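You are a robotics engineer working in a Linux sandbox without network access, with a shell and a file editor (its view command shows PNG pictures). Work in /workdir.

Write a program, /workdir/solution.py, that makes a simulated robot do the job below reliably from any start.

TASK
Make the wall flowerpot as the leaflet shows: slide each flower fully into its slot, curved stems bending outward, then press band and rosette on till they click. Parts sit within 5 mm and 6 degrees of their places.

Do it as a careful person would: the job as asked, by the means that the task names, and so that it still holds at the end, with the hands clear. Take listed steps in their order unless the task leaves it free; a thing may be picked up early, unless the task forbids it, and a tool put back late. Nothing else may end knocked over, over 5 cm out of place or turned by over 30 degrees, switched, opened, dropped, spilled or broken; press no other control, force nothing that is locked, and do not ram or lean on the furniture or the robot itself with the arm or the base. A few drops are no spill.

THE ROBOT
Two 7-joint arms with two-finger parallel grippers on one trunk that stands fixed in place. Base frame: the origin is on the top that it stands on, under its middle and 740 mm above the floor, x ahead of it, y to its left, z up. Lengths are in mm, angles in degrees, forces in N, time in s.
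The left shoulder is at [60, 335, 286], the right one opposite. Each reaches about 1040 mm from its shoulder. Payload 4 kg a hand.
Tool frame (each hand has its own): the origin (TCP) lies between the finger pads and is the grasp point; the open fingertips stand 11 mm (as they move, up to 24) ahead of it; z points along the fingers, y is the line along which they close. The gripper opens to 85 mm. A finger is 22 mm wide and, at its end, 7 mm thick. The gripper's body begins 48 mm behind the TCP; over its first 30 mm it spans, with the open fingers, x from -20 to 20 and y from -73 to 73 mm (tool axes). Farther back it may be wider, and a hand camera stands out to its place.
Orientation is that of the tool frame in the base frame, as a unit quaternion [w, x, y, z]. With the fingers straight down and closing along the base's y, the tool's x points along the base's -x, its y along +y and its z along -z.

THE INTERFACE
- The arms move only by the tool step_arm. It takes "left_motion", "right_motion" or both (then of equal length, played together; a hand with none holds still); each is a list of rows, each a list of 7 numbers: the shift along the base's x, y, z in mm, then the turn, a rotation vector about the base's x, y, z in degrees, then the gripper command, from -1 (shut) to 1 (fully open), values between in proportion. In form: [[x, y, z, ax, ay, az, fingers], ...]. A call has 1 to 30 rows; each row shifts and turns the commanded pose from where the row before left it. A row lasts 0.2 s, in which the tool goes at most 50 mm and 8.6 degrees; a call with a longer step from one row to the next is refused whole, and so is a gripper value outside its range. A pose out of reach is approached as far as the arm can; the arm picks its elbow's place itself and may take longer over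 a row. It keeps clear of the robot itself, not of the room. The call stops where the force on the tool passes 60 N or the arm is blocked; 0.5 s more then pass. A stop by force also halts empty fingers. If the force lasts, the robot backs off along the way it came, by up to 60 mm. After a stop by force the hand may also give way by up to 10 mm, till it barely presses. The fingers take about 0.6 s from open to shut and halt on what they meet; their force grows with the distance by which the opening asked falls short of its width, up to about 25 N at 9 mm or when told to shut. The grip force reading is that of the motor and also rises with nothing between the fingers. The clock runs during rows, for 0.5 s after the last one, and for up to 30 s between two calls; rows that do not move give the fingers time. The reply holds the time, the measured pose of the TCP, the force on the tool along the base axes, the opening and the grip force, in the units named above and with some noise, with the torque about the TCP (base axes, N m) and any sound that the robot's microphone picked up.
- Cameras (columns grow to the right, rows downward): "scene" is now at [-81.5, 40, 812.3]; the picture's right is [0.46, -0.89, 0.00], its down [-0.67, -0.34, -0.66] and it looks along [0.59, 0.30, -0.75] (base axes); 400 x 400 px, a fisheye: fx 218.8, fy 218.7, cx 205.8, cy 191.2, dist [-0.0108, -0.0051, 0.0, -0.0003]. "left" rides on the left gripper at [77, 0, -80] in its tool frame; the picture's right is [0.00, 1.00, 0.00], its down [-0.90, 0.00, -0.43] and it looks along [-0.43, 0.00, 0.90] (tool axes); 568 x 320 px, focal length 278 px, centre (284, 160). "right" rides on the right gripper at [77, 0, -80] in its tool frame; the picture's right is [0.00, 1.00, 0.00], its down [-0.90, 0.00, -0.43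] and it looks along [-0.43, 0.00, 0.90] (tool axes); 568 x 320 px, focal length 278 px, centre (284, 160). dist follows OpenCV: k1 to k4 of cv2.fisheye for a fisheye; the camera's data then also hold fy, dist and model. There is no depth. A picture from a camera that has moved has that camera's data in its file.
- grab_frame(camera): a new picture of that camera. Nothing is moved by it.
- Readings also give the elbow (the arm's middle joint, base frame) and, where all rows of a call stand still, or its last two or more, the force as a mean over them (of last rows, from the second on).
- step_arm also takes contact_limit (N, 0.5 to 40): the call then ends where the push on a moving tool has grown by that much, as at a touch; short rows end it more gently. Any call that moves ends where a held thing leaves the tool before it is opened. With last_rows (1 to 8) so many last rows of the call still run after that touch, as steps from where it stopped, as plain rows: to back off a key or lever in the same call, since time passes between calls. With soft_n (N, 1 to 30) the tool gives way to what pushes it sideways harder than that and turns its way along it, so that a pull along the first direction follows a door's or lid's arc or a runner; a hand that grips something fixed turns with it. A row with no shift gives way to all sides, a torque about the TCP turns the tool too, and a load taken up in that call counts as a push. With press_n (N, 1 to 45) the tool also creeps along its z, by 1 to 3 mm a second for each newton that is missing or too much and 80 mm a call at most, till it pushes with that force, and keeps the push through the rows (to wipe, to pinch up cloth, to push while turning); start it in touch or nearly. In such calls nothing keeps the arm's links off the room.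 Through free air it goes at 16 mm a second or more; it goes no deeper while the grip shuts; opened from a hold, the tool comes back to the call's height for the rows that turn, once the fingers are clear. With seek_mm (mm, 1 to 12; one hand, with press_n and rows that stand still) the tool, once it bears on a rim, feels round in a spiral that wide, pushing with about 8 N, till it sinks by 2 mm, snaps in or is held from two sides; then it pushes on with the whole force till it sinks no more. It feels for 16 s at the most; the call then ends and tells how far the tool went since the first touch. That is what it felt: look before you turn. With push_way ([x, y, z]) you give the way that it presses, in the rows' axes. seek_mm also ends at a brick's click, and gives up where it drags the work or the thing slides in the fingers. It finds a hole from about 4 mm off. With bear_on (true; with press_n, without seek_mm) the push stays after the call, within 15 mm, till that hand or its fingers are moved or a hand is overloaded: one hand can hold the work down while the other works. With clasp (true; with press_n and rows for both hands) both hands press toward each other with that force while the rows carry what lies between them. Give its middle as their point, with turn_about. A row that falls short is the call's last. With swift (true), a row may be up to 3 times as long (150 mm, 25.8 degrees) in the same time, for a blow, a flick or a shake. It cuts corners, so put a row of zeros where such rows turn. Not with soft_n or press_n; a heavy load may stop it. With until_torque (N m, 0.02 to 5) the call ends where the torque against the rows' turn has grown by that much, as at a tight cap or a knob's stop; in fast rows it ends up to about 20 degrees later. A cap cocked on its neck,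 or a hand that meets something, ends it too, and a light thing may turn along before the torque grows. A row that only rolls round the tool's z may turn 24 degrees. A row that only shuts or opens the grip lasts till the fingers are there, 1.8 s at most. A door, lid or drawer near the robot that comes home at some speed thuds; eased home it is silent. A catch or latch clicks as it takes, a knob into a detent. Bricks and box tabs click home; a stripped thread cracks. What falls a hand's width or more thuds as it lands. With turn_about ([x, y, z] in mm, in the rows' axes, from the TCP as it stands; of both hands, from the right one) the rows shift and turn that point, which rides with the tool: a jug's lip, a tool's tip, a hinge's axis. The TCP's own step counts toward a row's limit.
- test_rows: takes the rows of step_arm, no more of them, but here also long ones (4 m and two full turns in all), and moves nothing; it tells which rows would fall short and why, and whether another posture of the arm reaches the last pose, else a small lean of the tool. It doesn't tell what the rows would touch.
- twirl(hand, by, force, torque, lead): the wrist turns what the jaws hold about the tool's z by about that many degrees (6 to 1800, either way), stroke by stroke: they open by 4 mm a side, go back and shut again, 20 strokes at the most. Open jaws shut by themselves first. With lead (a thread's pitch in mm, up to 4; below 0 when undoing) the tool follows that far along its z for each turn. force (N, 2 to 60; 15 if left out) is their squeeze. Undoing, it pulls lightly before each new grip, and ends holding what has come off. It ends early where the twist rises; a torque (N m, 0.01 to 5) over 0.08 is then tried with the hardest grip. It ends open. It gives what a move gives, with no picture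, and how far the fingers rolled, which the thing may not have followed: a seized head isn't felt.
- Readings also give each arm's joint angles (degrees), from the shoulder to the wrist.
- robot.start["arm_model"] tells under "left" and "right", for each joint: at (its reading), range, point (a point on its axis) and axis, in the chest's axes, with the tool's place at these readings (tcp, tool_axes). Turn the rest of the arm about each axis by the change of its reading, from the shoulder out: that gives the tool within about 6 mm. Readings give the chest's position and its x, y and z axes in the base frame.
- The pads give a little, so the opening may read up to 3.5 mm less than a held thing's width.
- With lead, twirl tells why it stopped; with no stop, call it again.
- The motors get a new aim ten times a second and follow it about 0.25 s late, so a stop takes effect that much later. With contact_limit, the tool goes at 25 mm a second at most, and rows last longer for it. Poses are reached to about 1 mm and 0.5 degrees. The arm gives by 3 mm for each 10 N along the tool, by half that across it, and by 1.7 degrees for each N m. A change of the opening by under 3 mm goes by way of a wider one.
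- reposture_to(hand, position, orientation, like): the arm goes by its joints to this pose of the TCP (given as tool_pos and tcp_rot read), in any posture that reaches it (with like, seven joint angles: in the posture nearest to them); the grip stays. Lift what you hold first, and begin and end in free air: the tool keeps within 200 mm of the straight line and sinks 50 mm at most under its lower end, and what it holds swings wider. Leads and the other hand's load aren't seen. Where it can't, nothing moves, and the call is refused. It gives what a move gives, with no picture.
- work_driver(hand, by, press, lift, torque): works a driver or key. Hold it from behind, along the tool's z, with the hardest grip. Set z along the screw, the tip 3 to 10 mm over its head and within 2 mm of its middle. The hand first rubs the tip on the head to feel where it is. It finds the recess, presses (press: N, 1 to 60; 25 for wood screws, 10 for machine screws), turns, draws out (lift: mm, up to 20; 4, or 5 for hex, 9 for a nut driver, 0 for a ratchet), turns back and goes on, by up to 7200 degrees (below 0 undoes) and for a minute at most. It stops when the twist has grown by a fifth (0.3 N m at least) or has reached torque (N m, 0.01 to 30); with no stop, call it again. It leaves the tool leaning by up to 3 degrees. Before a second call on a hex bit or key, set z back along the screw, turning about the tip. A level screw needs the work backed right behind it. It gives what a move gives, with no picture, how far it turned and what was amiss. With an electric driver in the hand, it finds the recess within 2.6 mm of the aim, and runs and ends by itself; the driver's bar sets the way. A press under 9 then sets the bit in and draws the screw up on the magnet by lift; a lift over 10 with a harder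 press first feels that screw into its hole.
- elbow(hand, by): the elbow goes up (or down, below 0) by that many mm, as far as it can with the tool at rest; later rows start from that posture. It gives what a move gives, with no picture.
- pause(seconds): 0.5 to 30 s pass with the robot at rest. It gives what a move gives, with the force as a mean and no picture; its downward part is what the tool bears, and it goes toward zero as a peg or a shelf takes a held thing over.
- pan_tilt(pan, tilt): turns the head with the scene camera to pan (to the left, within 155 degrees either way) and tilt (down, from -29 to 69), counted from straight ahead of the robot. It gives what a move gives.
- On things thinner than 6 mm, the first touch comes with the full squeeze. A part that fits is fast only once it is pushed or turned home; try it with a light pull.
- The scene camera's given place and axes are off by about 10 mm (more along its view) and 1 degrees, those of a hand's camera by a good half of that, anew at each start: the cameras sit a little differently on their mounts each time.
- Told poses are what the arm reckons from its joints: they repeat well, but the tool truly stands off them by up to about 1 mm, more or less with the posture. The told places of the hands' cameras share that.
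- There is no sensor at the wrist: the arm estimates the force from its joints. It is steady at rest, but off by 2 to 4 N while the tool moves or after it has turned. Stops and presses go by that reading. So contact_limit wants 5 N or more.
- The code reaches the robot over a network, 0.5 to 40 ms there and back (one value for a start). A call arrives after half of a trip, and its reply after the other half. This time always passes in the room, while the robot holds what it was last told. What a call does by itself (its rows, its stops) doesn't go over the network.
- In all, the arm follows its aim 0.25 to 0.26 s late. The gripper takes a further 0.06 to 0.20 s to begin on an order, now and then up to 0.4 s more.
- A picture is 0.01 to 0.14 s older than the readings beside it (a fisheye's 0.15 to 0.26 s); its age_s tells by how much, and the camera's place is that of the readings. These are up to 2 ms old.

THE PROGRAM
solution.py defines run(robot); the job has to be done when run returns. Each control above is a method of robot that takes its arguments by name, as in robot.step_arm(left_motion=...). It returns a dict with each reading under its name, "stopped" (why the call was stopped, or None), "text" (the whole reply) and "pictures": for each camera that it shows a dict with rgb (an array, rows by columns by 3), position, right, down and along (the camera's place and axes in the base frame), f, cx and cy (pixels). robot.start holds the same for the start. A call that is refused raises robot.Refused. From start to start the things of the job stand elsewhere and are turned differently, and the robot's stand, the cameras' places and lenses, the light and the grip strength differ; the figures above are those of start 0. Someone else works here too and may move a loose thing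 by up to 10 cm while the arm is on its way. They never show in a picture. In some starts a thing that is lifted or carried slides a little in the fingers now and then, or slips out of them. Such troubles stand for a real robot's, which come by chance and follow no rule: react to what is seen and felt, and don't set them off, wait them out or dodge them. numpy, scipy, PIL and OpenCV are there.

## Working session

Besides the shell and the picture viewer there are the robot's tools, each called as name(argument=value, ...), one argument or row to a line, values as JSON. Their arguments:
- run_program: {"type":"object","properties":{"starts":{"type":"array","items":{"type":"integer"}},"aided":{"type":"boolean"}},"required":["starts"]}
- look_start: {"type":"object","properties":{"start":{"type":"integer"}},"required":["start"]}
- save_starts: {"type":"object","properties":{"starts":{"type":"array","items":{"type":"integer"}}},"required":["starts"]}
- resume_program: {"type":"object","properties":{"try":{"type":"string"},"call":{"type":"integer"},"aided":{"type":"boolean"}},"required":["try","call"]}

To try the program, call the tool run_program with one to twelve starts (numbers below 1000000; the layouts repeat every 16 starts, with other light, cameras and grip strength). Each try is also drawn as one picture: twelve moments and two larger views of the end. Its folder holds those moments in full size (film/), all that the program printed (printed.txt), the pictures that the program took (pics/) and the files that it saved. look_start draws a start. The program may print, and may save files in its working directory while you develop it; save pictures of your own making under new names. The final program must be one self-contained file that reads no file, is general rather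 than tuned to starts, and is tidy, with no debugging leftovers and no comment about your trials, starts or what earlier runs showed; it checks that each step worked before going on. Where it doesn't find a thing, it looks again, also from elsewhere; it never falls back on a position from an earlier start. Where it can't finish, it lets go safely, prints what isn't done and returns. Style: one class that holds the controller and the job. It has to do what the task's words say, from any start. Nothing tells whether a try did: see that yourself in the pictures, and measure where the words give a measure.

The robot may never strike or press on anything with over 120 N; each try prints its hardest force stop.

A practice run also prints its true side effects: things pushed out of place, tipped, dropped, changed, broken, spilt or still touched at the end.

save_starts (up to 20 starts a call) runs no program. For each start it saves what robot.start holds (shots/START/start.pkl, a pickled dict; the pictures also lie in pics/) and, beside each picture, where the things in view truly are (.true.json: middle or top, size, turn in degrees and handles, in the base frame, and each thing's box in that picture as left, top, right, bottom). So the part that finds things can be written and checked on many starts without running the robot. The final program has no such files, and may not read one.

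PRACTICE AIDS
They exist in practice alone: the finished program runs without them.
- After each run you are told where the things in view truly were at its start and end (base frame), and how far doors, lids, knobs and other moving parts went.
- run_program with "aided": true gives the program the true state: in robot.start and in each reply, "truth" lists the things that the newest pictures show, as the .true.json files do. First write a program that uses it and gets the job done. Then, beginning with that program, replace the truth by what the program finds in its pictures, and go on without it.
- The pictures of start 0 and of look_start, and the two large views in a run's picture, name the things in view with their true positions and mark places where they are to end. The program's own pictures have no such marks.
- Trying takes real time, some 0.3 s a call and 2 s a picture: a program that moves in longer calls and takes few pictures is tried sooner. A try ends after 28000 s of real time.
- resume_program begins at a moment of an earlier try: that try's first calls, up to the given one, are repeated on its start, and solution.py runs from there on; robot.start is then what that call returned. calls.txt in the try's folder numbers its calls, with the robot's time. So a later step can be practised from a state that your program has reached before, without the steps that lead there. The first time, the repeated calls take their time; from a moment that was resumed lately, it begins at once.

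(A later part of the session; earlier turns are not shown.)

```bash
cd /workdir && cat src/a_shapes.py src/b_vision.py
```

```text
"""Assembles the wall flowerpot: five flowers into their slots, then band and rosette.

Lengths are in mm and angles in degrees. A pose on the table is (x, y, heading).
"""
from contextlib import suppress
from itertools import product

import cv2
import numpy as np
from scipy import ndimage
from scipy.optimize import least_squares
from scipy.spatial import cKDTree
from scipy.spatial.transform import Rotation


# ---------------------------------------------------------------- plane geometry

def wrap(angle, period=360):
    return (angle + period / 2) % period - period / 2


def placed(points, pose):
    """Points (n, 2 or 3) of a part at one pose, or at each of an array of poses."""
    points, pose = np.asarray(points, float), np.asarray(pose, float)[..., None, :]
    cos, sin = np.cos(np.radians(pose[..., 2])), np.sin(np.radians(pose[..., 2]))
    columns = [pose[..., 0] + cos * points[:, 0] - sin * points[:, 1],
               pose[..., 1] + sin * points[:, 0] + cos * points[:, 1]]
    if points.shape[1] == 3:
        columns.append(np.broadcast_to(points[:, 2], columns[0].shape))
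    return np.stack(columns, -1)


def compose(pose, local):
    """A pose given in the frame of another (or of an array of others), in the base frame."""
    pose = np.asarray(pose, float)
    return np.concatenate([placed([local[:2]], pose)[..., 0, :], wrap(pose[..., 2:] + local[2])], -1)


def relative(frame, pose):
    """A pose as seen from a frame."""
    x, y = placed([np.subtract(pose[:2], frame[:2])], (0, 0, -frame[2]))[0]
    return np.array([x, y, wrap(pose[2] - frame[2])])


def near(pose, other, distance, angle):
    return np.hypot(*np.subtract(pose[:2], other[:2])) < distance and abs(wrap(pose[2] - other[2])) < angle


def mean_pose(poses):
    return compose(poses[0], np.mean([relative(poses[0], pose) for pose in poses], 0))


def unit(vectors):
    return vectors / np.maximum(np.linalg.norm(vectors, axis=-1, keepdims=True), 1e-9)


def lattice(*axes):
    return np.stack(np.meshgrid(*axes, indexing="ij"), -1).reshape(-1, len(axes)).astype(float)


def circle(x, y, radius):
    angles = np.radians(np.arange(0, 360, 30))
    return np.c_[x + radius * np.cos(angles), y + radius * np.sin(angles)]


def both_sides(half):
    """An outline from its half on the left of the x axis."""
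    return np.array(half + [(x, -y) for x, y in half[::-1] if y], float)


def depth_in(outline, points):
    """How far points lie inside an outline; negative outside."""
    contour = outline.astype(np.float32)
    return np.array([cv2.pointPolygonTest(contour, (float(x), float(y)), True) for x, y in points[:, :2]])


# ---------------------------------------------------------------- the kit

OTHER, TABLE, RED, PINK, YELLOW, ORANGE, GREEN, BROWN, WHITE, BLACK, HIDDEN = range(11)

ASTER = both_sides([(0, 15.5), (11, 22), (23, 24), (39, 27.5), (22, 15), (46, 14), (26, 5), (50, 0)])
TULIP = both_sides([(0, 14.7), (6, 20.5), (19, 24), (34, 25), (54.7, 23), (48.5, 15.8), (55.3, 7.6), (50.8, 0)])
CALYX = both_sides([(-44, 5), (-18, 7.5), (0, 14.5)])
LEAF = np.array([(-0.8, 6), (1, 13.4), (7.2, 21), (17.6, 25.6), (31, 26.8), (27, 17), (21, 10.3), (15, 6)])


def flower(colour, head, head_pose, bend, leaf_at, side):
    """Slabs (colour, outline, bottom, top) of a flower: origin at its tip, x along the shank.

    side is 1 or -1 for a stem that bends left or right, 0 for the straight one.
    """
    spine = np.array([(5.5, 0), (80, 0)] + bend, float)
    slabs = [(colour, placed(head, head_pose), 0, 22),
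             (GREEN, placed(CALYX, head_pose), 0, 22),
             (BROWN, np.vstack([spine + (0, 6), spine[::-1] - (0, 6)]), 7, 19)]
    slabs += [(GREEN, (LEAF + (leaf_at, 0)) * (1, s), 13, 17) for s in ((1,) if side else (1, -1))]
    return [(c, outline * (1, side or 1), bottom, top) for c, outline, bottom, top in slabs]


def band():
    """Slabs of the band: origin between its holes, x toward its straight edge."""
    middles = np.arange(77, -78, -22)
    arc = np.radians(np.arange(90, 270, 30))
    scallops = [(-6.9 + 11 * np.cos(a), y + 11 * np.sin(a)) for y in middles for a in arc]
    outline = np.array(scallops + [(-6.9, -88), (10.3, -88), (10.3, 88)])
    return ([(WHITE, outline, None, 12)] + [(RED, circle(-10.5, y, 3.1), 12, 12) for y in middles]
            + [(BLACK, circle(0, y, 3.6), 12, 12) for y in (44, -44)])


def rosette():
    """Slabs of the rosette: a petal points along x."""
    angles = np.radians(np.arange(0, 360, 3))
    radius = 17 + 3.6 * np.abs(np.cos(5 * angles)) ** 0.5
    return [(YELLOW, np.c_[radius * np.cos(angles), radius * np.sin(angles)], 0, 12),
            (ORANGE, circle(0, 0, 8.8), 12, 16)]


def model(slabs):
    """What the vision and the planner need of a part: sample points on its faces and edges."""
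    spots, halo, rim, body = [], [], [], []
    for index, (colour, outline, bottom, top) in enumerate(slabs):
        others = slabs[:index] + slabs[index + 1:]
        area = cv2.contourArea(outline.astype(np.float32), True)
        pitch = np.clip(np.sqrt(abs(area)) / 7, 1.5, 8)
        grid = lattice(*[np.arange(low + pitch / 2, high, pitch) for low, high in zip(outline.min(0), outline.max(0))])
        keep = depth_in(outline, grid) > 1.2
        for _, other, _, height in slabs[index + 1:]:
            keep &= (depth_in(other, grid) < -1) | (height < top)
        spots += [(x, y, top, colour) for x, y in grid[keep]]
        sides = np.roll(outline, -1, 0) - outline
        lengths = np.linalg.norm(sides, axis=1)
        ends = np.cumsum(lengths)
        marks = np.arange(1, ends[-1], np.clip(ends[-1] / 60, 2.2, 5))
        k = np.searchsorted(ends, marks)
        along = sides[k] / lengths[k, None]
        points = outline[k] + along * (marks - ends[k] + lengths[k])[:, None]
        normals = np.sign(area) * along[:, ::-1] * (1, -1)
        low, high = np.full(len(k), np.nan if bottom is None else bottom, float), np.full(len(k), top)
        for _, other, _, height in others:
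            low[depth_in(other, points + 1.5 * normals) > 0] = height
        visible = ~(low > top)
        rim.append(np.c_[points, normals, low, high, np.full(len(k), colour)][visible])
        outside = points + 5 * normals
        halo.append(np.c_[outside, high, np.full(len(k), colour)][depth_in(outline, outside) < -4][::2])
        body.append(np.vstack([points[::2], grid[keep][::3]]))
    spots = np.array(spots)
    colours, group, counts = np.unique(spots[:, 3], return_inverse=True, return_counts=True)
    return {"spots": spots, "weight": 1 / np.sqrt(counts[group]), "halo": np.vstack(halo), "rim": np.vstack(rim),
            "body": np.vstack(body), "colour": slabs[0][0], "top": slabs[0][3],
            "anchor": spots[spots[:, 3] == slabs[0][0], :2].mean(0),
            "area": cv2.contourArea(slabs[0][1].astype(np.float32))}


TULIP_STEM = (PINK, TULIP, (186.2, 11.7, 12.3), [(110, 0.5), (143.9, 3.3)], 90.6)
ASTER_STEM = (RED, ASTER, (164.4, 17.7, 22.9), [(102, 0.8), (122.9, 3.9)], 90.9)
POT_FACE, POT_OUTLINE = both_sides([(-57.3, 63.8), (45.4, 97.8)]), both_sides([(-58, 64), (58, 102.5)])
PARTS = {
    "pot": dict(model([(RED, POT_FACE, 29, 29)]), body=model([(RED, POT_OUTLINE, 0, 29)])["body"]),
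    "yellow aster": model(flower(YELLOW, ASTER, (200.3, 0, 0), [(156.8, 0)], 103.5, 0)),
    "left tulip": model(flower(*TULIP_STEM, 1)),
    "right tulip": model(flower(*TULIP_STEM, -1)),
    "left aster": model(flower(*ASTER_STEM, 1)),
    "right aster": model(flower(*ASTER_STEM, -1)),
    "band": model(band()),
    "rosette": model(rosette()),
}

SLOTS = {"yellow aster": 0, "left tulip": 16, "right tulip": -16, "left aster": 32, "right aster": -32}
SLOT_APEX, MOUTH, SEATED = -69.5, 127, 71
PERIOD = {"rosette": 36}
CENTRE_PEG, PLATE = (-19, 0, 0), 29
ON_PEGS = {"band": (36, 0, 0), "rosette": CENTRE_PEG}
BALANCE = {name: (145 if abs(angle) > 20 else 170, 12 * np.sign(angle), 0) for name, angle in SLOTS.items()}


def solid(name, pose, lift=0):
    """The points around a part, for masking what it hides."""
    outline = placed(PARTS[name]["body"], pose)
    return np.vstack([np.c_[outline, np.full(len(outline), lift + z)] for z in (0, PARTS[name]["top"])])


def in_lane(pot, name, radius):
    """The pose of a flower in line with its slot, its tip at a radius from where the slots meet."""
    return compose(pot, compose((SLOT_APEX, 0, SLOTS[name]), (radius, 0, 0)))


def mouth_radius(name, aside):
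    """The radius at which something in the lane, reaching out so far to both sides, meets the pot."""
    angle = np.radians(abs(SLOTS[name]))
    return (MOUTH + aside * np.sin(angle)) / np.cos(angle)


def lane_start(pot, name):
    return in_lane(pot, name, mouth_radius(name, 6) + 7)


# ---------------------------------------------------------------- vision

LEAST_SCORE = {"band": 0.42, "rosette": 0.75}


def aimed(view, mount):
    """The view with the error of the camera's mount (shift, rotation vector) taken into account."""
    eye, axes = view["told"]
    return dict(view, eye=eye + axes @ mount[:3],
                axes=axes @ Rotation.from_rotvec(mount[3:], degrees=True).as_matrix())


def project(view, points):
    local = (points - view["eye"]) @ view["axes"]
    return local[..., :2] / np.maximum(local[..., 2:], 1) * view["f"] + view["centre"]


def unproject(view, pixels, height):
    """Where the rays through pixels meet a level plane."""
    rays = np.c_[(pixels - view["centre"]) / view["f"], np.ones(len(pixels))] @ view["axes"].T
    return view["eye"] + rays * ((height - view["eye"][2]) / np.minimum(rays[:, 2], -0.05))[:, None]


def label_at(view, pixels):
    rows, columns = view["label"].shape
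    u, v = np.rint(pixels[..., 0]).astype(int), np.rint(pixels[..., 1]).astype(int)
    inside = (u >= 0) & (u < columns) & (v >= 0) & (v < rows)
    return np.where(inside, view["label"][np.clip(v, 0, rows - 1), np.clip(u, 0, columns - 1)], HIDDEN)


def colour_labels(rgb, pixels_per_mm):
    """Names each pixel's colour, with the grey of the table as the neutral point."""
    log = np.log(rgb + 6)
    a, b, light = log[..., 0] - log[..., 1], log[..., 2] - log[..., 1], log[..., 1]
    grey = (np.abs(a - 0.02) < 0.13) & (np.abs(b + 0.08) < 0.11) & (light > 3.9)
    a0, b0, light0 = [np.median(c[grey]) for c in (a, b, light)] if grey.sum() > 3000 else (0.02, -0.08, 4.6)
    hue, saturation = np.degrees(np.arctan2(b - b0, a - a0)), np.hypot(a - a0, b - b0)

    def relief(operation, size):
        return cv2.morphologyEx(light, operation, np.ones((int(size * pixels_per_mm) | 1,) * 2, np.uint8))

    label = np.full(light.shape, OTHER, np.uint8)
    label[(saturation < 0.08) & (np.abs(light - light0 + 0.2) < 0.5)] = TABLE
    label[(relief(cv2.MORPH_BLACKHAT, 14) > 0.55) & (saturation < 0.7)] = BLACK
    label[(hue > -55) & (hue < -8) & (saturation > 0.13) & (saturation < 0.7) & (light < light0 - 0.2)] = BROWN
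    label[(relief(cv2.MORPH_TOPHAT, 50) > 0.25) & (saturation < 0.3) & (light > light0 + 0.15)] = WHITE
    for colour, low, high, least in ((RED, -20, 9, 0.5), (PINK, 9, 40, 0.35), (YELLOW, -105, -69, 0.6),
                                     (ORANGE, -69, -40, 0.75), (GREEN, -180, -120, 0.2)):
        label[(hue > low) & (hue <= high) & (saturation > least)] = colour
    return label


def fingertips(opening):
    """How far the fingertips stand ahead of the TCP."""
    return 24.2 - 13.2 * (opening / 85) ** 2.4


def hiding(view, solids):
    """The view with all that lies behind some convex solids (arrays of points) marked as hidden."""
    label = view["label"].copy()
    for points in solids:
        if ((points - view["eye"]) @ view["axes"][:, 2]).min() > 10:
            cv2.fillConvexPoly(label, cv2.convexHull(np.rint(project(view, points)).astype(np.int32)), HIDDEN)
    return dict(view, label=label)


def make_view(shot, mount):
    """A hand camera's picture with its geometry and colour labels; the robot itself is masked out."""
    picture, (tcp, tool), opening = shot["picture"], shot["tool"], shot["opening"]
    axes = Rotation.from_matrix(np.array([picture[k] for k in ("right", "down", "along")]).T).as_matrix()
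    view = aimed({"hand": shot["hand"], "told": (np.array(picture["position"], float), axes), "f": picture["f"],
                  "centre": np.array([picture["cx"], picture["cy"]]) - 0.5,
                  "rgb": cv2.GaussianBlur(picture["rgb"].astype(np.float32), (0, 0), 0.7)}, mount)
    view["label"] = colour_labels(view["rgb"], view["f"] * -axes[2, 2] / (view["eye"][2] - 20))
    inner, tip = opening / 2 - 1, fingertips(opening) + 1
    pad = [(x, y, z) for x in (-12, 12) for y, z in ((inner, tip), (inner + 9, tip), (inner, tip - 60),
                                                     (inner + 17, tip - 25), (inner + 24, tip - 60))]
    links = [(x, y, z) for x in (-20, 20) for y, z in ((inner + 4, tip - 42), (inner + 25, tip - 42),
                                                       (5, -60), (70, -60))]
    fingers = [tcp + (np.array(corners) * (1, side, 1)) @ tool.T for corners in (pad, links) for side in (1, -1)]
    sphere = unit(lattice(*[(-1, -0.4, 0.4, 1)] * 3))
    return hiding(view, fingers + [ball[:3] + ball[3] * sphere for ball in shot["robot"]])


def agreement(view, name, poses, lift=0):
    """For each pose: how well the part's colours agree with the picture, and how much of it is in view."""
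    part = PARTS[name]
    found = label_at(view, project(view, placed(part["spots"][:, :3] + (0, 0, lift), poses)))
    found = np.where((found == BROWN) & (part["spots"][:, 3] == BLACK), BLACK, found)
    seen = (found != HIDDEN) @ part["weight"]
    hits = (found == part["spots"][:, 3]) @ part["weight"]
    around = label_at(view, project(view, placed(part["halo"][:, :3] + (0, 0, lift), poses)))
    spill = (around == part["halo"][:, 3]).sum(-1) / np.maximum((around != HIDDEN).sum(-1), 10)
    total = part["weight"].sum()
    return hits / (0.8 * seen + 0.2 * total) - 0.5 * spill, seen / total


def find_edges(view, name, pose, reach, lift=0):
    """Looks across the part's outline for its edges. Rows: pixel, model point, normal, height."""
    rim = PARTS[name]["rim"]
    points, normals = placed(rim[:, :2], pose), placed(rim[:, 2:4], (0, 0, pose[2]))
    facing = ((view["eye"][:2] - points) * normals).sum(1) > 0
    height = np.where(facing, rim[:, 4], rim[:, 5]) + lift
    usable = ~np.isnan(height)
    rim, points, normals, height = rim[usable], points[usable], normals[usable], height[usable]
    pixels = project(view, np.c_[points, height])
    across = (project(view, np.c_[points + normals[:, ::-1] * (-1, 1), height]) - pixels)[:, ::-1] * (1, -1)
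    across /= np.maximum(np.linalg.norm(across, axis=1, keepdims=True), 1e-6)
    scale = ((project(view, np.c_[points + normals, height]) - pixels) * across).sum(1)
    across *= np.sign(scale)[:, None]
    span = np.maximum(reach * np.abs(scale), 2.0)
    steps = np.arange(-np.ceil(min(span.max(), 40)) - 3, np.ceil(min(span.max(), 40)) + 3.1, 0.5)
    line = (pixels[:, None] + steps[:, None] * across[:, None]).astype(np.float32)
    profile = cv2.remap(view["rgb"], line[..., 0], line[..., 1], cv2.INTER_LINEAR, borderMode=cv2.BORDER_REPLICATE)
    slope = np.linalg.norm(np.roll(profile, -2, 1) - np.roll(profile, 2, 1), axis=2)
    found = label_at(view, line)
    found = np.where((found == BROWN) & (rim[:, 6:] == BLACK), BLACK, found)
    inner, outer = np.roll(found, 4, 1), np.roll(found, -4, 1)
    good = ((inner == rim[:, 6:]) & (outer != rim[:, 6:]) & (outer != HIDDEN) & (np.abs(steps) <= span[:, None])
            & (slope >= np.roll(slope, 1, 1)) & (slope > np.roll(slope, -1, 1)) & (slope > 10))
    best = (good * slope * np.exp(-(steps / span[:, None]) ** 2)).argmax(1)
    k = np.flatnonzero(good.any(1))
    before, peak, after = (slope[k, best[k] + d] for d in (-1, 0, 1))
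    offset = steps[best[k]] + 0.25 * (before - after) / (before - 2 * peak + after)
    return np.c_[pixels[k] + offset[:, None] * across[k], rim[k, :4], height[k]]


def edge_errors(view, edges, pose):
    """Distance of each found edge from the model's, and its derivative by the pose."""
    seen = unproject(view, edges[:, :2], edges[:, 6])[:, :2]
    points, normals = placed(edges[:, 2:4], pose), placed(edges[:, 4:6], (0, 0, pose[2]))
    turn = np.radians(edges[:, 2] * edges[:, 5] - edges[:, 3] * edges[:, 4])
    return ((seen - points) * normals).sum(1), np.c_[normals, turn]


def refine(view, name, pose, lift=0, reaches=(6, 3, 1.5, 1.5)):
    """Fits a part's outline to the picture, starting from a pose near the true one."""
    pose, spread = np.array(pose, float), np.inf
    for reach in reaches:
        edges = find_edges(view, name, pose, reach, lift)
        if len(edges) < 12:
            break
        for _ in range(3):
            errors, slopes = edge_errors(view, edges, pose)
            weighted = slopes.T / (1 + (errors / (0.3 * reach)) ** 2)
            inverse = np.linalg.inv(weighted @ slopes + np.diag([0.05, 0.05, 0.01]))
            pose += inverse @ weighted @ errors
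        distance = np.linalg.norm(view["eye"] - (*compose(pose, (*PARTS[name]["anchor"], 0))[:2], lift))
        spread = np.sqrt(inverse[0, 0] + inverse[1, 1]) * distance / view["f"]
    score, seen = agreement(view, name, pose, lift)
    return {"pose": pose, "score": score, "seen": seen, "spread": spread, "edges": edges}


def search(view, name, centre, headings, shifts, lift=0):
    """The best fit of a part whose main colour patch lies near a point."""
    anchor = (*-PARTS[name]["anchor"], 0)
    tried = lattice(centre[0] + shifts, centre[1] + shifts, headings)
    best = tried[agreement(view, name, compose(tried, anchor), lift)[0].argmax()]
    tried = best + lattice(np.arange(-3, 4, 1.5), np.arange(-3, 4, 1.5), np.arange(-3, 4, 1.5))
    scores = agreement(view, name, compose(tried, anchor), lift)[0]
    return refine(view, name, compose(tried[scores > scores.max() - 0.02].mean(0), anchor), lift)


def lies_on_table(view, contour):
    """Whether there is bare table around a colour patch, as there is not around those printed on the leaflet."""
    ring = np.zeros_like(view["label"])
    cv2.drawContours(ring, [contour], 0, 1, 25)
    cv2.drawContours(ring, [contour], 0, 0, cv2.FILLED)
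    around = view["label"][ring > 0]
    return (around == TABLE).sum() > 0.15 * (around != HIDDEN).sum()


def detect(view, names):
    """Finds parts that lie on the table, by their main colour patch: {name: fit}."""
    fits = {}
    for colour in {PARTS[name]["colour"] for name in names}:
        mask = np.isin(view["label"], (YELLOW, ORANGE) if colour == YELLOW else colour).astype(np.uint8)
        for contour in cv2.findContours(mask, cv2.RETR_EXTERNAL, cv2.CHAIN_APPROX_SIMPLE)[0]:
            if cv2.contourArea(contour) < 40 or not lies_on_table(view, contour):
                continue
            rivals = []
            for name in (n for n in names if PARTS[n]["colour"] == colour):
                outline = unproject(view, contour[:, 0].astype(float), PARTS[name]["top"])
                moments = cv2.moments(outline[:, :2].astype(np.float32))
                if 0.4 < moments["m00"] / PARTS[name]["area"] < 2.4:
                    centre = np.array([moments["m10"], moments["m01"]]) / moments["m00"]
                    headings = np.arange(0, 36 if name == "rosette" else 360, 4)
                    shifts = np.arange(-16, 17, 8) if name == "pot" else np.arange(-5, 6, 5)
                    rivals.append((search(view, name, centre, headings, shifts), name))
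            if rivals:
                fit, name = max(rivals, key=lambda rival: rival[0]["score"])
                if fit["score"] > fits.get(name, {"score": 0.3})["score"]:
                    fits[name] = fit
    return fits


def best_poses(sightings):
    """For each part, its pose in the best of the sightings (view, name, fit)."""
    ranked = sorted(sightings, key=lambda sighting: sighting[2]["score"] - 0.1 * sighting[2]["spread"])
    return {name: fit["pose"] for _, name, fit in ranked}


def calibrate(sightings, mounts):
    """Solves for the mount errors with which all sightings (view, name, fit) agree on where the parts lie."""
    poses, tracks = [], []
    for view, name, fit in sorted(sightings, key=lambda sighting: sighting[2]["spread"]):
        same = [k for k, (other, pose) in enumerate(poses) if other == name and near(pose, fit["pose"], 40, 8)]
        if not same:
            poses.append((name, fit["pose"]))
        scale = view["f"] / np.linalg.norm(view["eye"] - (*fit["pose"][:2], 0))
        tracks.append((view, fit["edges"], same[0] if same else len(poses) - 1, scale))

    def errors(unknowns):
        mount = dict(zip(mounts, unknowns[:12].reshape(2, 6)))
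        return [scale * edge_errors(aimed(view, mount[view["hand"]]), edges, unknowns[12:].reshape(-1, 3)[k])[0]
                for view, edges, k, scale in tracks]

    unknowns = np.concatenate([*mounts.values(), *(pose for _, pose in poses)])
    for _ in range(2):
        unknowns = least_squares(lambda x: np.concatenate(errors(x) + [x[:12] * np.tile([0.3] * 3 + [3] * 3, 2)]),
                                 unknowns, loss="soft_l1", f_scale=0.4, max_nfev=30, ftol=1e-5).x
        misfit = np.array([np.median(np.abs(e)) for e in errors(unknowns)])
        tracks = [track for track, m in zip(tracks, misfit) if m < 3 * np.median(misfit) + 0.2]
    return dict(zip(mounts, unknowns[:12].reshape(2, 6)))


def follow(view, name, pose, lift=0):
    """The best fit of a part that is expected within some 15 mm and 10 degrees of a pose."""
    centre = placed([PARTS[name]["anchor"]], pose)[0]
    fits = [refine(view, name, pose, lift),
            search(view, name, centre, pose[2] + np.arange(-12, 13, 3), np.arange(-16, 17, 4), lift)]
    return fits[1] if fits[1]["score"] > fits[0]["score"] + 0.04 else fits[0]


def is_sound(fit):
    return fit["score"] > 0.5 and fit["seen"] > 0.2 and fit["spread"] < 1.5
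```

```bash
cd /workdir && cat src/c_arms.py src/d_plan.py
```

```text
# ---------------------------------------------------------------- the arms
# A stance of a hand is (x, y, heading, z, lean) of its TCP. The fingers close across the heading,
# the camera sits behind them, and a positive lean tips the wrist toward the heading.

SIDE = {"left": 1, "right": -1}
OTHER_HAND = {"left": "right", "right": "left"}
UPPER_ARM, FOREARM, WRIST_TO_TCP = 420.8, 314.3, 309.5
HAND_BALLS = np.array([(0, 0, 0, 20), (0, 40, -30, 22), (0, -40, -30, 22), (0, 48, -65, 26), (0, -48, -65, 26),
                       (0, 0, -70, 32), (80, 0, -88, 32), (45, 0, -115, 30), (0, 0, -120, 44), (0, 0, -180, 48),
                       (0, 0, -245, 52), (0, 0, -310, 55)], float)
LINK_BALLS = 14
COLUMNS = np.array([(60, 335, 50), (60, -335, 50), (0, 0, 55)], float)
KEEP_OUT = np.array([69, 69, 48])
COLUMN_BALLS = np.array([(x, y, z, radius) for x, y, radius in COLUMNS for z in range(20, 290, 40)])


def shoulder(hand):
    return np.array([60, 335 * SIDE[hand], 286.0])


def position(stances):
    return np.asarray(stances, float)[..., [0, 1, 3]]


def tool_axes(stances):
    heading, lean = np.radians(np.asarray(stances, float)[..., 2]), np.radians(np.asarray(stances, float)[..., 4])
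    y = np.stack([-np.sin(heading), np.cos(heading), 0 * lean], -1)
    z = -np.stack([np.sin(lean) * np.cos(heading), np.sin(lean) * np.sin(heading), np.cos(lean)], -1)
    return np.stack([np.cross(y, z), y, z], -1)


def stance_of(tcp, axes):
    heading = np.arctan2(-axes[0, 1], axes[1, 1])
    lean = np.arctan2(-axes[:2, 2] @ (np.cos(heading), np.sin(heading)), -axes[2, 2])
    return np.array([tcp[0], tcp[1], np.degrees(heading), tcp[2], np.degrees(lean)])


def stance_at(pose, local):
    """Stances given in the frame of a part, in the base frame; either argument may be an array."""
    pose, local = np.asarray(pose, float), np.asarray(local, float)
    place = placed(local.reshape(-1, 5)[:, :2], pose).reshape(pose.shape[:-1] + local.shape[:-1] + (2,))
    return np.stack(np.broadcast_arrays(place[..., 0], place[..., 1], wrap(pose[..., 2] + local[..., 2]),
                                        local[..., 3], local[..., 4]), -1)


def raised(stances, by):
    return stances + np.array([0, 0, 0, by, 0])


def turn_between(a, b, axis):
    return np.degrees(np.arctan2((np.cross(a, b) * axis).sum(-1), (a * b).sum(-1)))


def posture(hand, stances, leeway=0):
    """Joint angles that keep arm and tool in one plane, whether they are well in range, and the elbow's place."""
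    axes = tool_axes(stances)
    wrist = position(stances) - WRIST_TO_TCP * axes[..., 2] - shoulder(hand)
    span = np.linalg.norm(wrist, axis=-1, keepdims=True)
    hinge = unit(np.cross(wrist, axes[..., 2]))
    cos = np.clip((UPPER_ARM ** 2 + span ** 2 - FOREARM ** 2) / (2 * UPPER_ARM * span), -1, 1)
    upper = (cos * wrist + np.sqrt(1 - cos ** 2) * np.cross(wrist, hinge)) / span
    fore = unit(wrist - UPPER_ARM * upper)
    forward = np.sign((upper * wrist)[..., :2].sum(-1))
    azimuth = np.arctan2(forward * upper[..., 1], forward * upper[..., 0])
    level = np.stack([-np.sin(azimuth), np.cos(azimuth), 0 * azimuth], -1)
    side = SIDE[hand]
    joints = np.stack([-side * np.degrees(azimuth), forward * np.degrees(np.arccos(upper[..., 2])),
                       side * turn_between(level, hinge, upper), turn_between(upper, fore, hinge), 0 * azimuth,
                       turn_between(fore, axes[..., 2], hinge),
                       side * turn_between(hinge, -axes[..., 1], axes[..., 2])], -1)
    across = -side * wrist[..., 1] / abs(shoulder(hand)[1])
    before_mast = shoulder(hand)[0] + wrist[..., 0] / np.maximum(across, 1)
    fine = ((span[..., 0] > 258 - leeway) & (span[..., 0] < 715 + leeway)
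            & ((across < 1) | (before_mast > 62 - 7 * leeway))
            & (np.hypot(wrist[..., 0], wrist[..., 1]) > 230 - 2 * leeway)
            & (np.abs(joints[..., [0, 5, 6]]) - leeway / 3 < (150, 112, 165)).all(-1))
    return joints, fine, shoulder(hand) + UPPER_ARM * upper


def arm_balls(hand, stances):
    """Balls (centre, radius) that cover the hand, and then the forearm and the upper arm."""
    in_hand = position(stances)[..., None, :] + HAND_BALLS[:, :3] @ np.swapaxes(tool_axes(stances), -1, -2)
    elbow = posture(hand, stances)[2][..., None, :]
    share = np.linspace(0, 1, LINK_BALLS // 2)[:, None]
    centres = np.concatenate([in_hand, elbow + share * (in_hand[..., -1:, :] - elbow),
                              elbow + share * (shoulder(hand) - elbow)], -2)
    radii = np.r_[HAND_BALLS[:, 3], np.full(LINK_BALLS, 56)]
    return np.concatenate([centres, np.broadcast_to(radii[:, None], centres.shape[:-1] + (1,))], -1)


def gap_between(balls, others):
    apart = np.linalg.norm(balls[..., :, None, :3] - others[..., None, :, :3], axis=-1)
    return (apart - balls[..., :, None, 3] - others[..., None, :, 3]).min((-1, -2))


def rest(hand):
    """Where a hand waits, off to its own side."""
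    return np.array([290, 690 * SIDE[hand], 180 + 57 * SIDE[hand], 300, 0.0])


def viewpoints(point, headings, leans, height=260):
    """Stances from which the camera, at a height above a point on the table, has it mid-picture."""
    heading, lean = lattice(headings, leans).T
    cos, sin = np.cos(np.radians(lean)), np.sin(np.radians(lean))
    ahead = 77 * cos - 80 * sin - height * np.tan(np.radians(25.5 - lean))
    return np.c_[point[0] + ahead * np.cos(np.radians(heading)), point[1] + ahead * np.sin(np.radians(heading)),
                 heading, height + 15 - 77 * sin - 80 * cos, lean]


def ring_of_views(hand, sightings):
    """Stances that show one of the sighted parts from several sides, and so how the camera sits on its mount."""
    other, rings = arm_balls(OTHER_HAND[hand], rest(OTHER_HAND[hand])), []
    for _, name, fit in sightings:
        ring = viewpoints(placed([PARTS[name]["body"].mean(0)], fit["pose"])[0], np.arange(0, 360, 15), [15], 280)
        joints, fine, _ = posture(hand, ring)
        fine &= (ring[:, 0] > 150) & (gap_between(arm_balls(hand, ring), other) > 30)
        if name not in ON_PEGS and fine.sum() > 3:
            rings.append((fine.sum() + 2 * (name == "pot"), ring[fine][np.argsort(joints[fine, 6])]))
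    if not rings:
        return []
    ring = max(rings, key=lambda entry: entry[0])[1]
    return ring[np.linspace(1, len(ring) - 2, 4).round().astype(int)]


# ---------------------------------------------------------------- grips

LIFT, HOVER = 65, 60


def grip(x, y, heading, lean, width, opening, floor=0):
    """A grip in a part's frame: the fingertips come down around (x, y), to 3 mm above the floor."""
    stance = np.array([x, y, heading, floor + 3 + 11 * abs(np.sin(np.radians(lean))), lean])
    stance[[0, 1, 3]] -= fingertips(width) * tool_axes(stance)[:, 2]
    corners = lattice((-12, 0, 12), np.outer((1, -1), opening / 2 + np.array([0, 7, 14])).ravel())
    return {"stance": stance, "width": width, "opening": opening, "at": x,
            "footprint": placed(corners, (x, y, heading))}


def shank_grips(name, leans):
    """Grips just short of the leaf; a positive lean tips the wrist toward the flower's head."""
    return [grip((84 if SLOTS[name] == 0 else 77) - 0.25 * max(lean, 0), 0, heading, lean * sign, 12, 26)
            for lean in leans for heading, sign in ((0, 1), (180, -1))]


def neck_grips(name, leans):
    """Grips between leaf and head, near the point where the flower balances."""
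    x, y, bend, width = {0: (149, 0, 0, 12), 16: (136, 2.6, 4.6, 12), 32: (144.5, 9.5, 23, 24)}[abs(SLOTS[name])]
    side = np.sign(SLOTS[name])
    return [grip(x - 0.12 * lean, y * side, bend * side + heading, lean * sign, width, width + 12)
            for lean in leans for heading, sign in ((0, 1), (180, -1))]


GRIPS = {name: neck_grips(name, (0, 20, -20)) + shank_grips(name, (0, 20, -20)) for name in SLOTS}
GRIPS["pot"] = [grip(*CENTRE_PEG[:2], heading, lean, 6, 30, PLATE - 1.5)
                for lean in (0, 12, -12) for heading in range(0, 360, 45)]
GRIPS["band"] = [grip(-3, 0, heading, lean, 27, 44) for lean in (0, 20, -20) for heading in (90, -90)]
GRIPS["rosette"] = [grip(0, 0, heading, lean, 39, 56) for lean in (0, 20, -20) for heading in range(18, 360, 36)]
HOLDS = np.array([grip(-38, 0, way + heading, lean * sign, 0, 0, PLATE - 3)["stance"] for lean in (20, 35)
                  for way in (180, 140, 220, 100, 260) for heading, sign in ((0, 1), (180, -1))])


# ---------------------------------------------------------------- the table

CELL, CORNER, CELLS = 10, np.array([-200, -900]), (90, 220)
LEVELS = np.arange(0, 301, 30)


def cell_of(points):
    index = np.rint((points[..., :2] - CORNER) / CELL).astype(int)
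    return np.clip(index[..., 0], 0, CELLS[0] - 1), np.clip(index[..., 1], 0, CELLS[1] - 1)


def chart_table(views, poses):
    """The table's front edge, and at each level the distance to what stands there besides the parts.

    Nothing reaches up to a point through which some view sees the bare table. The chart also holds the
    stances that the arms turn out not to reach, and the leeway by which a plan may cut its margins.
    """
    cells = lattice(*map(np.arange, CELLS)) * CELL + CORNER
    bodies = np.vstack([placed(PARTS[name]["body"], pose) for name, pose in poses.items()])
    clear = np.zeros((len(LEVELS), len(cells)), bool)
    for view in views:
        bare = (view["label"] == TABLE).astype(np.uint8)
        for height in (0, 15, 30):
            for u, v in project(view, np.c_[bodies, np.full(len(bodies), height)]):
                cv2.circle(bare, (round(u), round(v)), 7, 1, -1)
        bare = cv2.morphologyEx(cv2.medianBlur(bare, 7), cv2.MORPH_OPEN, np.ones((11, 11), np.uint8))
        for k, level in enumerate(LEVELS):
            clear[k] |= label_at({"label": bare}, project(view, np.c_[cells, np.full(len(cells), level)])) == 1
    clear, (x, y) = np.logical_or.accumulate(clear).reshape(-1, *CELLS), cells.T.reshape(2, *CELLS)
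    among = (y[0] > bodies[:, 1].min()) & (y[0] < bodies[:, 1].max())
    edge = np.percentile(np.where(ndimage.binary_opening(clear[0], np.ones((9, 1))), x, 0).max(0)[among], 30)
    end = bodies[:, 1].max() + 10
    clear |= (x >= edge - CELL) | ((y > end) & (x > 100))
    for cx, cy, radius in COLUMNS:
        clear &= np.hypot(x - cx, y - cy) > radius
    return {"edge": edge, "end": end, "barred": {hand: [] for hand in SIDE}, "leeway": 0,
            "room": np.array([ndimage.distance_transform_edt(level) * CELL - CELL / 2 for level in clear])}


def room(table, points, height=0):
    """How far points at a height are from what stands on the table."""
    level = np.clip(height / LEVELS[1], 0, len(LEVELS) - 1).astype(int)
    return table["room"][(level, *cell_of(points))] + 0.9 * table["leeway"]


def support(table, name, poses):
    """How far a part's weight bears inside the table's edge."""
    if name in SLOTS:
        return table["edge"] - compose(poses, BALANCE[name])[..., 0]
    return table["edge"] - placed(0.8 * PARTS[name]["body"][::4], poses)[..., 0].max(-1)


def fits_on_table(table, name, poses):
    body = placed(PARTS[name]["body"][::4], poses)
    return ((support(table, name, poses) > 18 - table["leeway"] / 2) & (room(table, body).min(-1) > 15)
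            & (body[..., 1].max(-1) < table["end"] + table["leeway"]))


def attainable(table, hand, stances):
    """Which stances the arm can take, clear of the room and of the other arm at rest."""
    stances, leeway = np.asarray(stances, float), table["leeway"]
    fine = np.array(posture(hand, stances, leeway)[1])
    for barred in table["barred"][hand]:
        fine &= (np.abs(wrap(stances - barred, np.array([1e4, 1e4, 360, 1e4, 360]))) > (20, 20, 12, 20, 4)).any(-1)
    if fine.any():
        balls = arm_balls(hand, stances[fine])
        body = balls[:, 1:len(HAND_BALLS)]
        other = arm_balls(OTHER_HAND[hand], rest(OTHER_HAND[hand]))
        to_columns = np.linalg.norm(balls[:, :len(HAND_BALLS), None, :2] - COLUMNS[:, :2], axis=-1)
        fine[fine] = (((room(table, body, body[..., 2] - 0.7 * body[..., 3]) - body[..., 3]).min(-1) > 5)
                      & (to_columns - HAND_BALLS[:, 3:] > KEEP_OUT - leeway / 2).all((-1, -2))
                      & (gap_between(balls, other) > 18 - leeway))
    return fine


def can_grip(table, hand, grip, poses):
    stances = stance_at(poses, grip["stance"])
    fine = attainable(table, hand, stances) & (room(table, placed(grip["footprint"], poses)).min(-1) > 0)
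    fine[fine] = attainable(table, hand, raised(stances[fine], HOVER + PLATE))
    return fine


# ---------------------------------------------------------------- planning

def work_zone(pot, name):
    """The points of the table that the step with this part needs for itself."""
    if name not in SLOTS:
        return placed(1.03 * PARTS["pot"]["body"], pot)
    shape = np.vstack([PARTS[name]["body"][::2], GRIPS[name][0]["footprint"], shank_grips(name, [0])[0]["footprint"]])
    radii = np.linspace(SEATED, mouth_radius(name, 6) + 10, 6)
    return np.concatenate([placed(shape, in_lane(pot, name, radius)) for radius in radii], -2)


def in_the_way(points, poses, margin):
    tree = cKDTree(points)
    return [name for name, pose in poses.items() if tree.query(placed(PARTS[name]["body"], pose))[0].min() < margin]


def lane_view(pot, name, heading):
    """Stances from which both the pot and the flower in its lane are seen."""
    middle = in_lane(pot, name, 185)
    return viewpoints(middle, [heading], (15, 5, 25, -5), 300)


def plan_slide(table, pot, name, held=True):
    """The best way to slide a flower in while the other hand holds the pot down (or else rests), or None."""
    holds, best = stance_at(pot, HOLDS), None
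    ends = np.array([lane_start(pot, name), in_lane(pot, name, SEATED)])
    for hand, holder in OTHER_HAND.items():
        reached = attainable(table, holder, np.array([holds, raised(holds, HOVER)])).all(0)
        usable = holds[reached] if held else rest(holder)[None]
        if not len(usable):
            continue
        holder_balls = arm_balls(holder, usable)
        for shank, neck in zip(shank_grips(name, (0, 15)), neck_grips(name, (0, 15))):
            if not (can_grip(table, hand, shank, ends).all() and can_grip(table, hand, neck, ends[1:]).all()):
                continue
            stances = np.vstack([stance_at(ends, shank["stance"]), stance_at(ends[1:], neck["stance"])])
            views = lane_view(pot, name, stances[0, 2])
            views = views[attainable(table, hand, views)]
            if not len(views) or np.ptp(posture(hand, stances)[0][:, 6]) > 90:
                continue
            balls = arm_balls(hand, np.vstack([stances, raised(stances, HOVER)]))
            gaps = gap_between(balls[:, None], holder_balls).min(0)
            view_gaps = gap_between(arm_balls(hand, views)[:, None],
                                    np.concatenate([holder_balls, arm_balls(holder, raised(usable, HOVER))], 1))
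            gaps = np.minimum(gaps, view_gaps.max(0))
            askew = np.abs(np.sin(np.radians(usable[:, 2] - pot[2])))
            merits = np.minimum(gaps, 45) - 0.5 * abs(shank["stance"][4]) - (0.2 + 0.3 * askew) * np.abs(usable[:, 4])
            k = merits.argmax()
            if gaps[k] > 18 - table["leeway"] and (best is None or merits[k] > best["merit"]):
                best = {"hand": hand, "shank": shank, "neck": neck, "merit": merits[k],
                        "hold": HOLDS[reached][k] if held else None,
                        "view": views[(view_gaps[:, k] >= min(gaps[k], 30)).argmax()]}
    return best


def grips_at(table, name, pose):
    """The ways to grip a part at a pose, the plainest first: (hand, grip)."""
    return [(hand, grip) for grip in GRIPS[name] for hand in SIDE if can_grip(table, hand, grip, pose[None])[0]]


def choose_site(table, poses):
    """Where to build: room for all flowers, work for both hands, and few parts to move away."""
    sites = np.vstack([poses["pot"], lattice(np.arange(40, table["edge"], 15), np.arange(-400, table["end"], 20),
                                             np.arange(-180, 180, 7.5))])
    sites = sites[fits_on_table(table, "pot", sites)]
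    for name in SLOTS:
        sites = sites[fits_on_table(table, name, lane_start(sites, name))]
        sites = sites[fits_on_table(table, name, in_lane(sites, name, SEATED))]
    for name in SLOTS:
        sites = sites[np.any([np.any([posture(hand, stance_at(in_lane(sites, name, 110), shank["stance"]))[1]
                                      for shank in shank_grips(name, (0, 15))], 0)
                              & np.any([posture(holder, stance_at(sites, hold))[1] for hold in HOLDS], 0)
                              for hand, holder in OTHER_HAND.items()], 0)]
    slack = np.min([np.minimum(support(table, name, lane_start(sites, name)),
                               room(table, placed(PARTS[name]["body"][::4], lane_start(sites, name))).min(-1))
                    for name in SLOTS], 0)
    order, costs = list(PARTS), -np.minimum(slack, 50) / 20
    for k, name in enumerate(order[1:], 1):
        others = cKDTree(placed(PARTS[name]["body"], poses[name]))
        zone = np.vstack([work_zone((0, 0, 0), step)[::9] for step in order[:k]])
        costs += others.query(placed(zone, sites), distance_upper_bound=20)[0].min(-1) < 20
    found = []
    for k in np.argsort(costs):
        if len(found) >= 6 or (found and costs[k] > min(found)[0] + 0.5):
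            break
        merits = []
        for name in reversed(SLOTS):
            plan = plan_slide(table, sites[k], name)
            if plan is None:
                break
            merits.append(plan["merit"])
        else:
            if all(grips_at(table, name, compose(sites[k], ON_PEGS.get(name, (0, 0, 0))))
                   for name in ("pot", *ON_PEGS)):
                found.append((costs[k] + (41 - min(merits)) / 20, k))
    return sites[min(found)[1]] if found else None


def between(start, end, share):
    """Stances on the straight way from one to another, turning the short way round."""
    change = end - start
    change[..., 2] = wrap(change[..., 2])
    return start[..., None, :] + share[:, None] * change[..., None, :]


def plan_way(table, hand, name, grip, start, goal):
    """Stances through which a lifted part stays over the table and clear of what stands on it, or None."""
    first, last = raised(stance_at([start, goal], grip["stance"]), LIFT)
    grid = lattice(np.arange(100, table["edge"], 35), np.arange(-400, table["end"], 50), np.arange(-180, 180, 30))
    stops = np.vstack([first, np.c_[grid, np.tile(first[3:], (len(grid), 1))]])
    stops = stops[posture(hand, stops, table["leeway"])[1] | (np.arange(len(stops)) == 0)]
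    lengths = sum(np.hypot(*(stops - end)[:, :2].T) + np.abs(wrap((stops - end)[:, 2])) for end in (first, last))
    lengths[0] = 0
    in_hand = relative(grip["stance"], (0, 0, 0))
    for batch in np.split(stops[np.argsort(lengths)], (1, 30, 100, 200, 400, 700))[:-1]:
        share = np.linspace(0, 1, 16)
        ways = np.concatenate([between(first, batch, share), between(batch, last, share)], 1)
        loads = compose(ways[..., :3], in_hand)
        slack = np.minimum(room(table, placed(PARTS[name]["body"][::4], loads), LIFT).min(-1),
                           support(table, name, loads))
        fine = ((slack >= np.minimum(15, slack[:, [0, -1]].min(-1, keepdims=True) - 1)).all(-1)
                & (np.abs(np.diff(posture(hand, ways)[0][..., 6])) < 60).all(-1))
        fine[fine] = attainable(table, hand, ways[fine]).all(-1)
        if fine.any():
            return np.array([first, batch[fine.argmax()], last])
    return None


def grips_for(table, name, poses):
    """The ways to pick a part up where it lies, or None: (hand, grip, parts under the fingers)."""
    others = {other: pose for other, pose in poses.items() if other != name}
    ways = [(hand, grip, in_the_way(placed(grip["footprint"], poses[name]), others, 5))
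            for hand, grip in grips_at(table, name, poses[name])]
    return sorted(ways, key=lambda way: len(way[2])) or None


def plan_carry(table, name, start, goal, ways):
    """How to take a part to a goal in one go, or None."""
    for hand, grip, *_ in ways:
        if can_grip(table, hand, grip, goal[None])[0]:
            way = plan_way(table, hand, name, grip, start, goal)
            if way is not None:
                return {"hand": hand, "grip": grip, "goal": goal, "way": way}
    return None


def plan_parking(table, name, poses, reserved, final, ways):
    """How to put a part down at a free spot from which it can later be taken to its final pose, or None."""
    taken = np.zeros(CELLS, bool)
    for points in reserved + [placed(PARTS[n]["body"], pose) for n, pose in poses.items() if n != name]:
        taken[cell_of(points)] = True
    free = ndimage.distance_transform_edt(~ndimage.binary_closing(taken)) * CELL
    turns = [0] if name == "rosette" else np.arange(-180, 180, 15)
    spots = lattice(np.arange(20, table["edge"] + 20, 20), np.arange(-500, table["end"], 20),
                    poses[name][2] + np.array(turns))
    spots = spots[fits_on_table(table, name, spots) & (support(table, name, spots) > 35)]
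    shape = np.vstack([PARTS[name]["body"][::3], GRIPS[name][0]["footprint"]])
    slack = free[cell_of(placed(shape, spots))].min(-1)
    costs = (np.hypot(*(spots - poses[name])[:, :2].T) + np.abs(wrap(spots[:, 2] - poses[name][2]))
             - 12 * np.minimum(slack, 40))
    spots = spots[slack >= 20][np.argsort(costs[slack >= 20])]
    onward = grips_at(table, name, final)
    for batch in np.split(spots, range(200, len(spots), 200)) if ways and onward else ():
        for options in (ways, onward):
            batch = batch[np.any([can_grip(table, *option[:2], batch) for option in options], 0)]
        for spot in batch[:40:5]:
            if plan_carry(table, name, spot, final, [way for way in onward if can_grip(table, *way, spot[None])[0]]):
                plan = plan_carry(table, name, poses[name], spot, ways)
                if plan:
                    return plan
    return None
```

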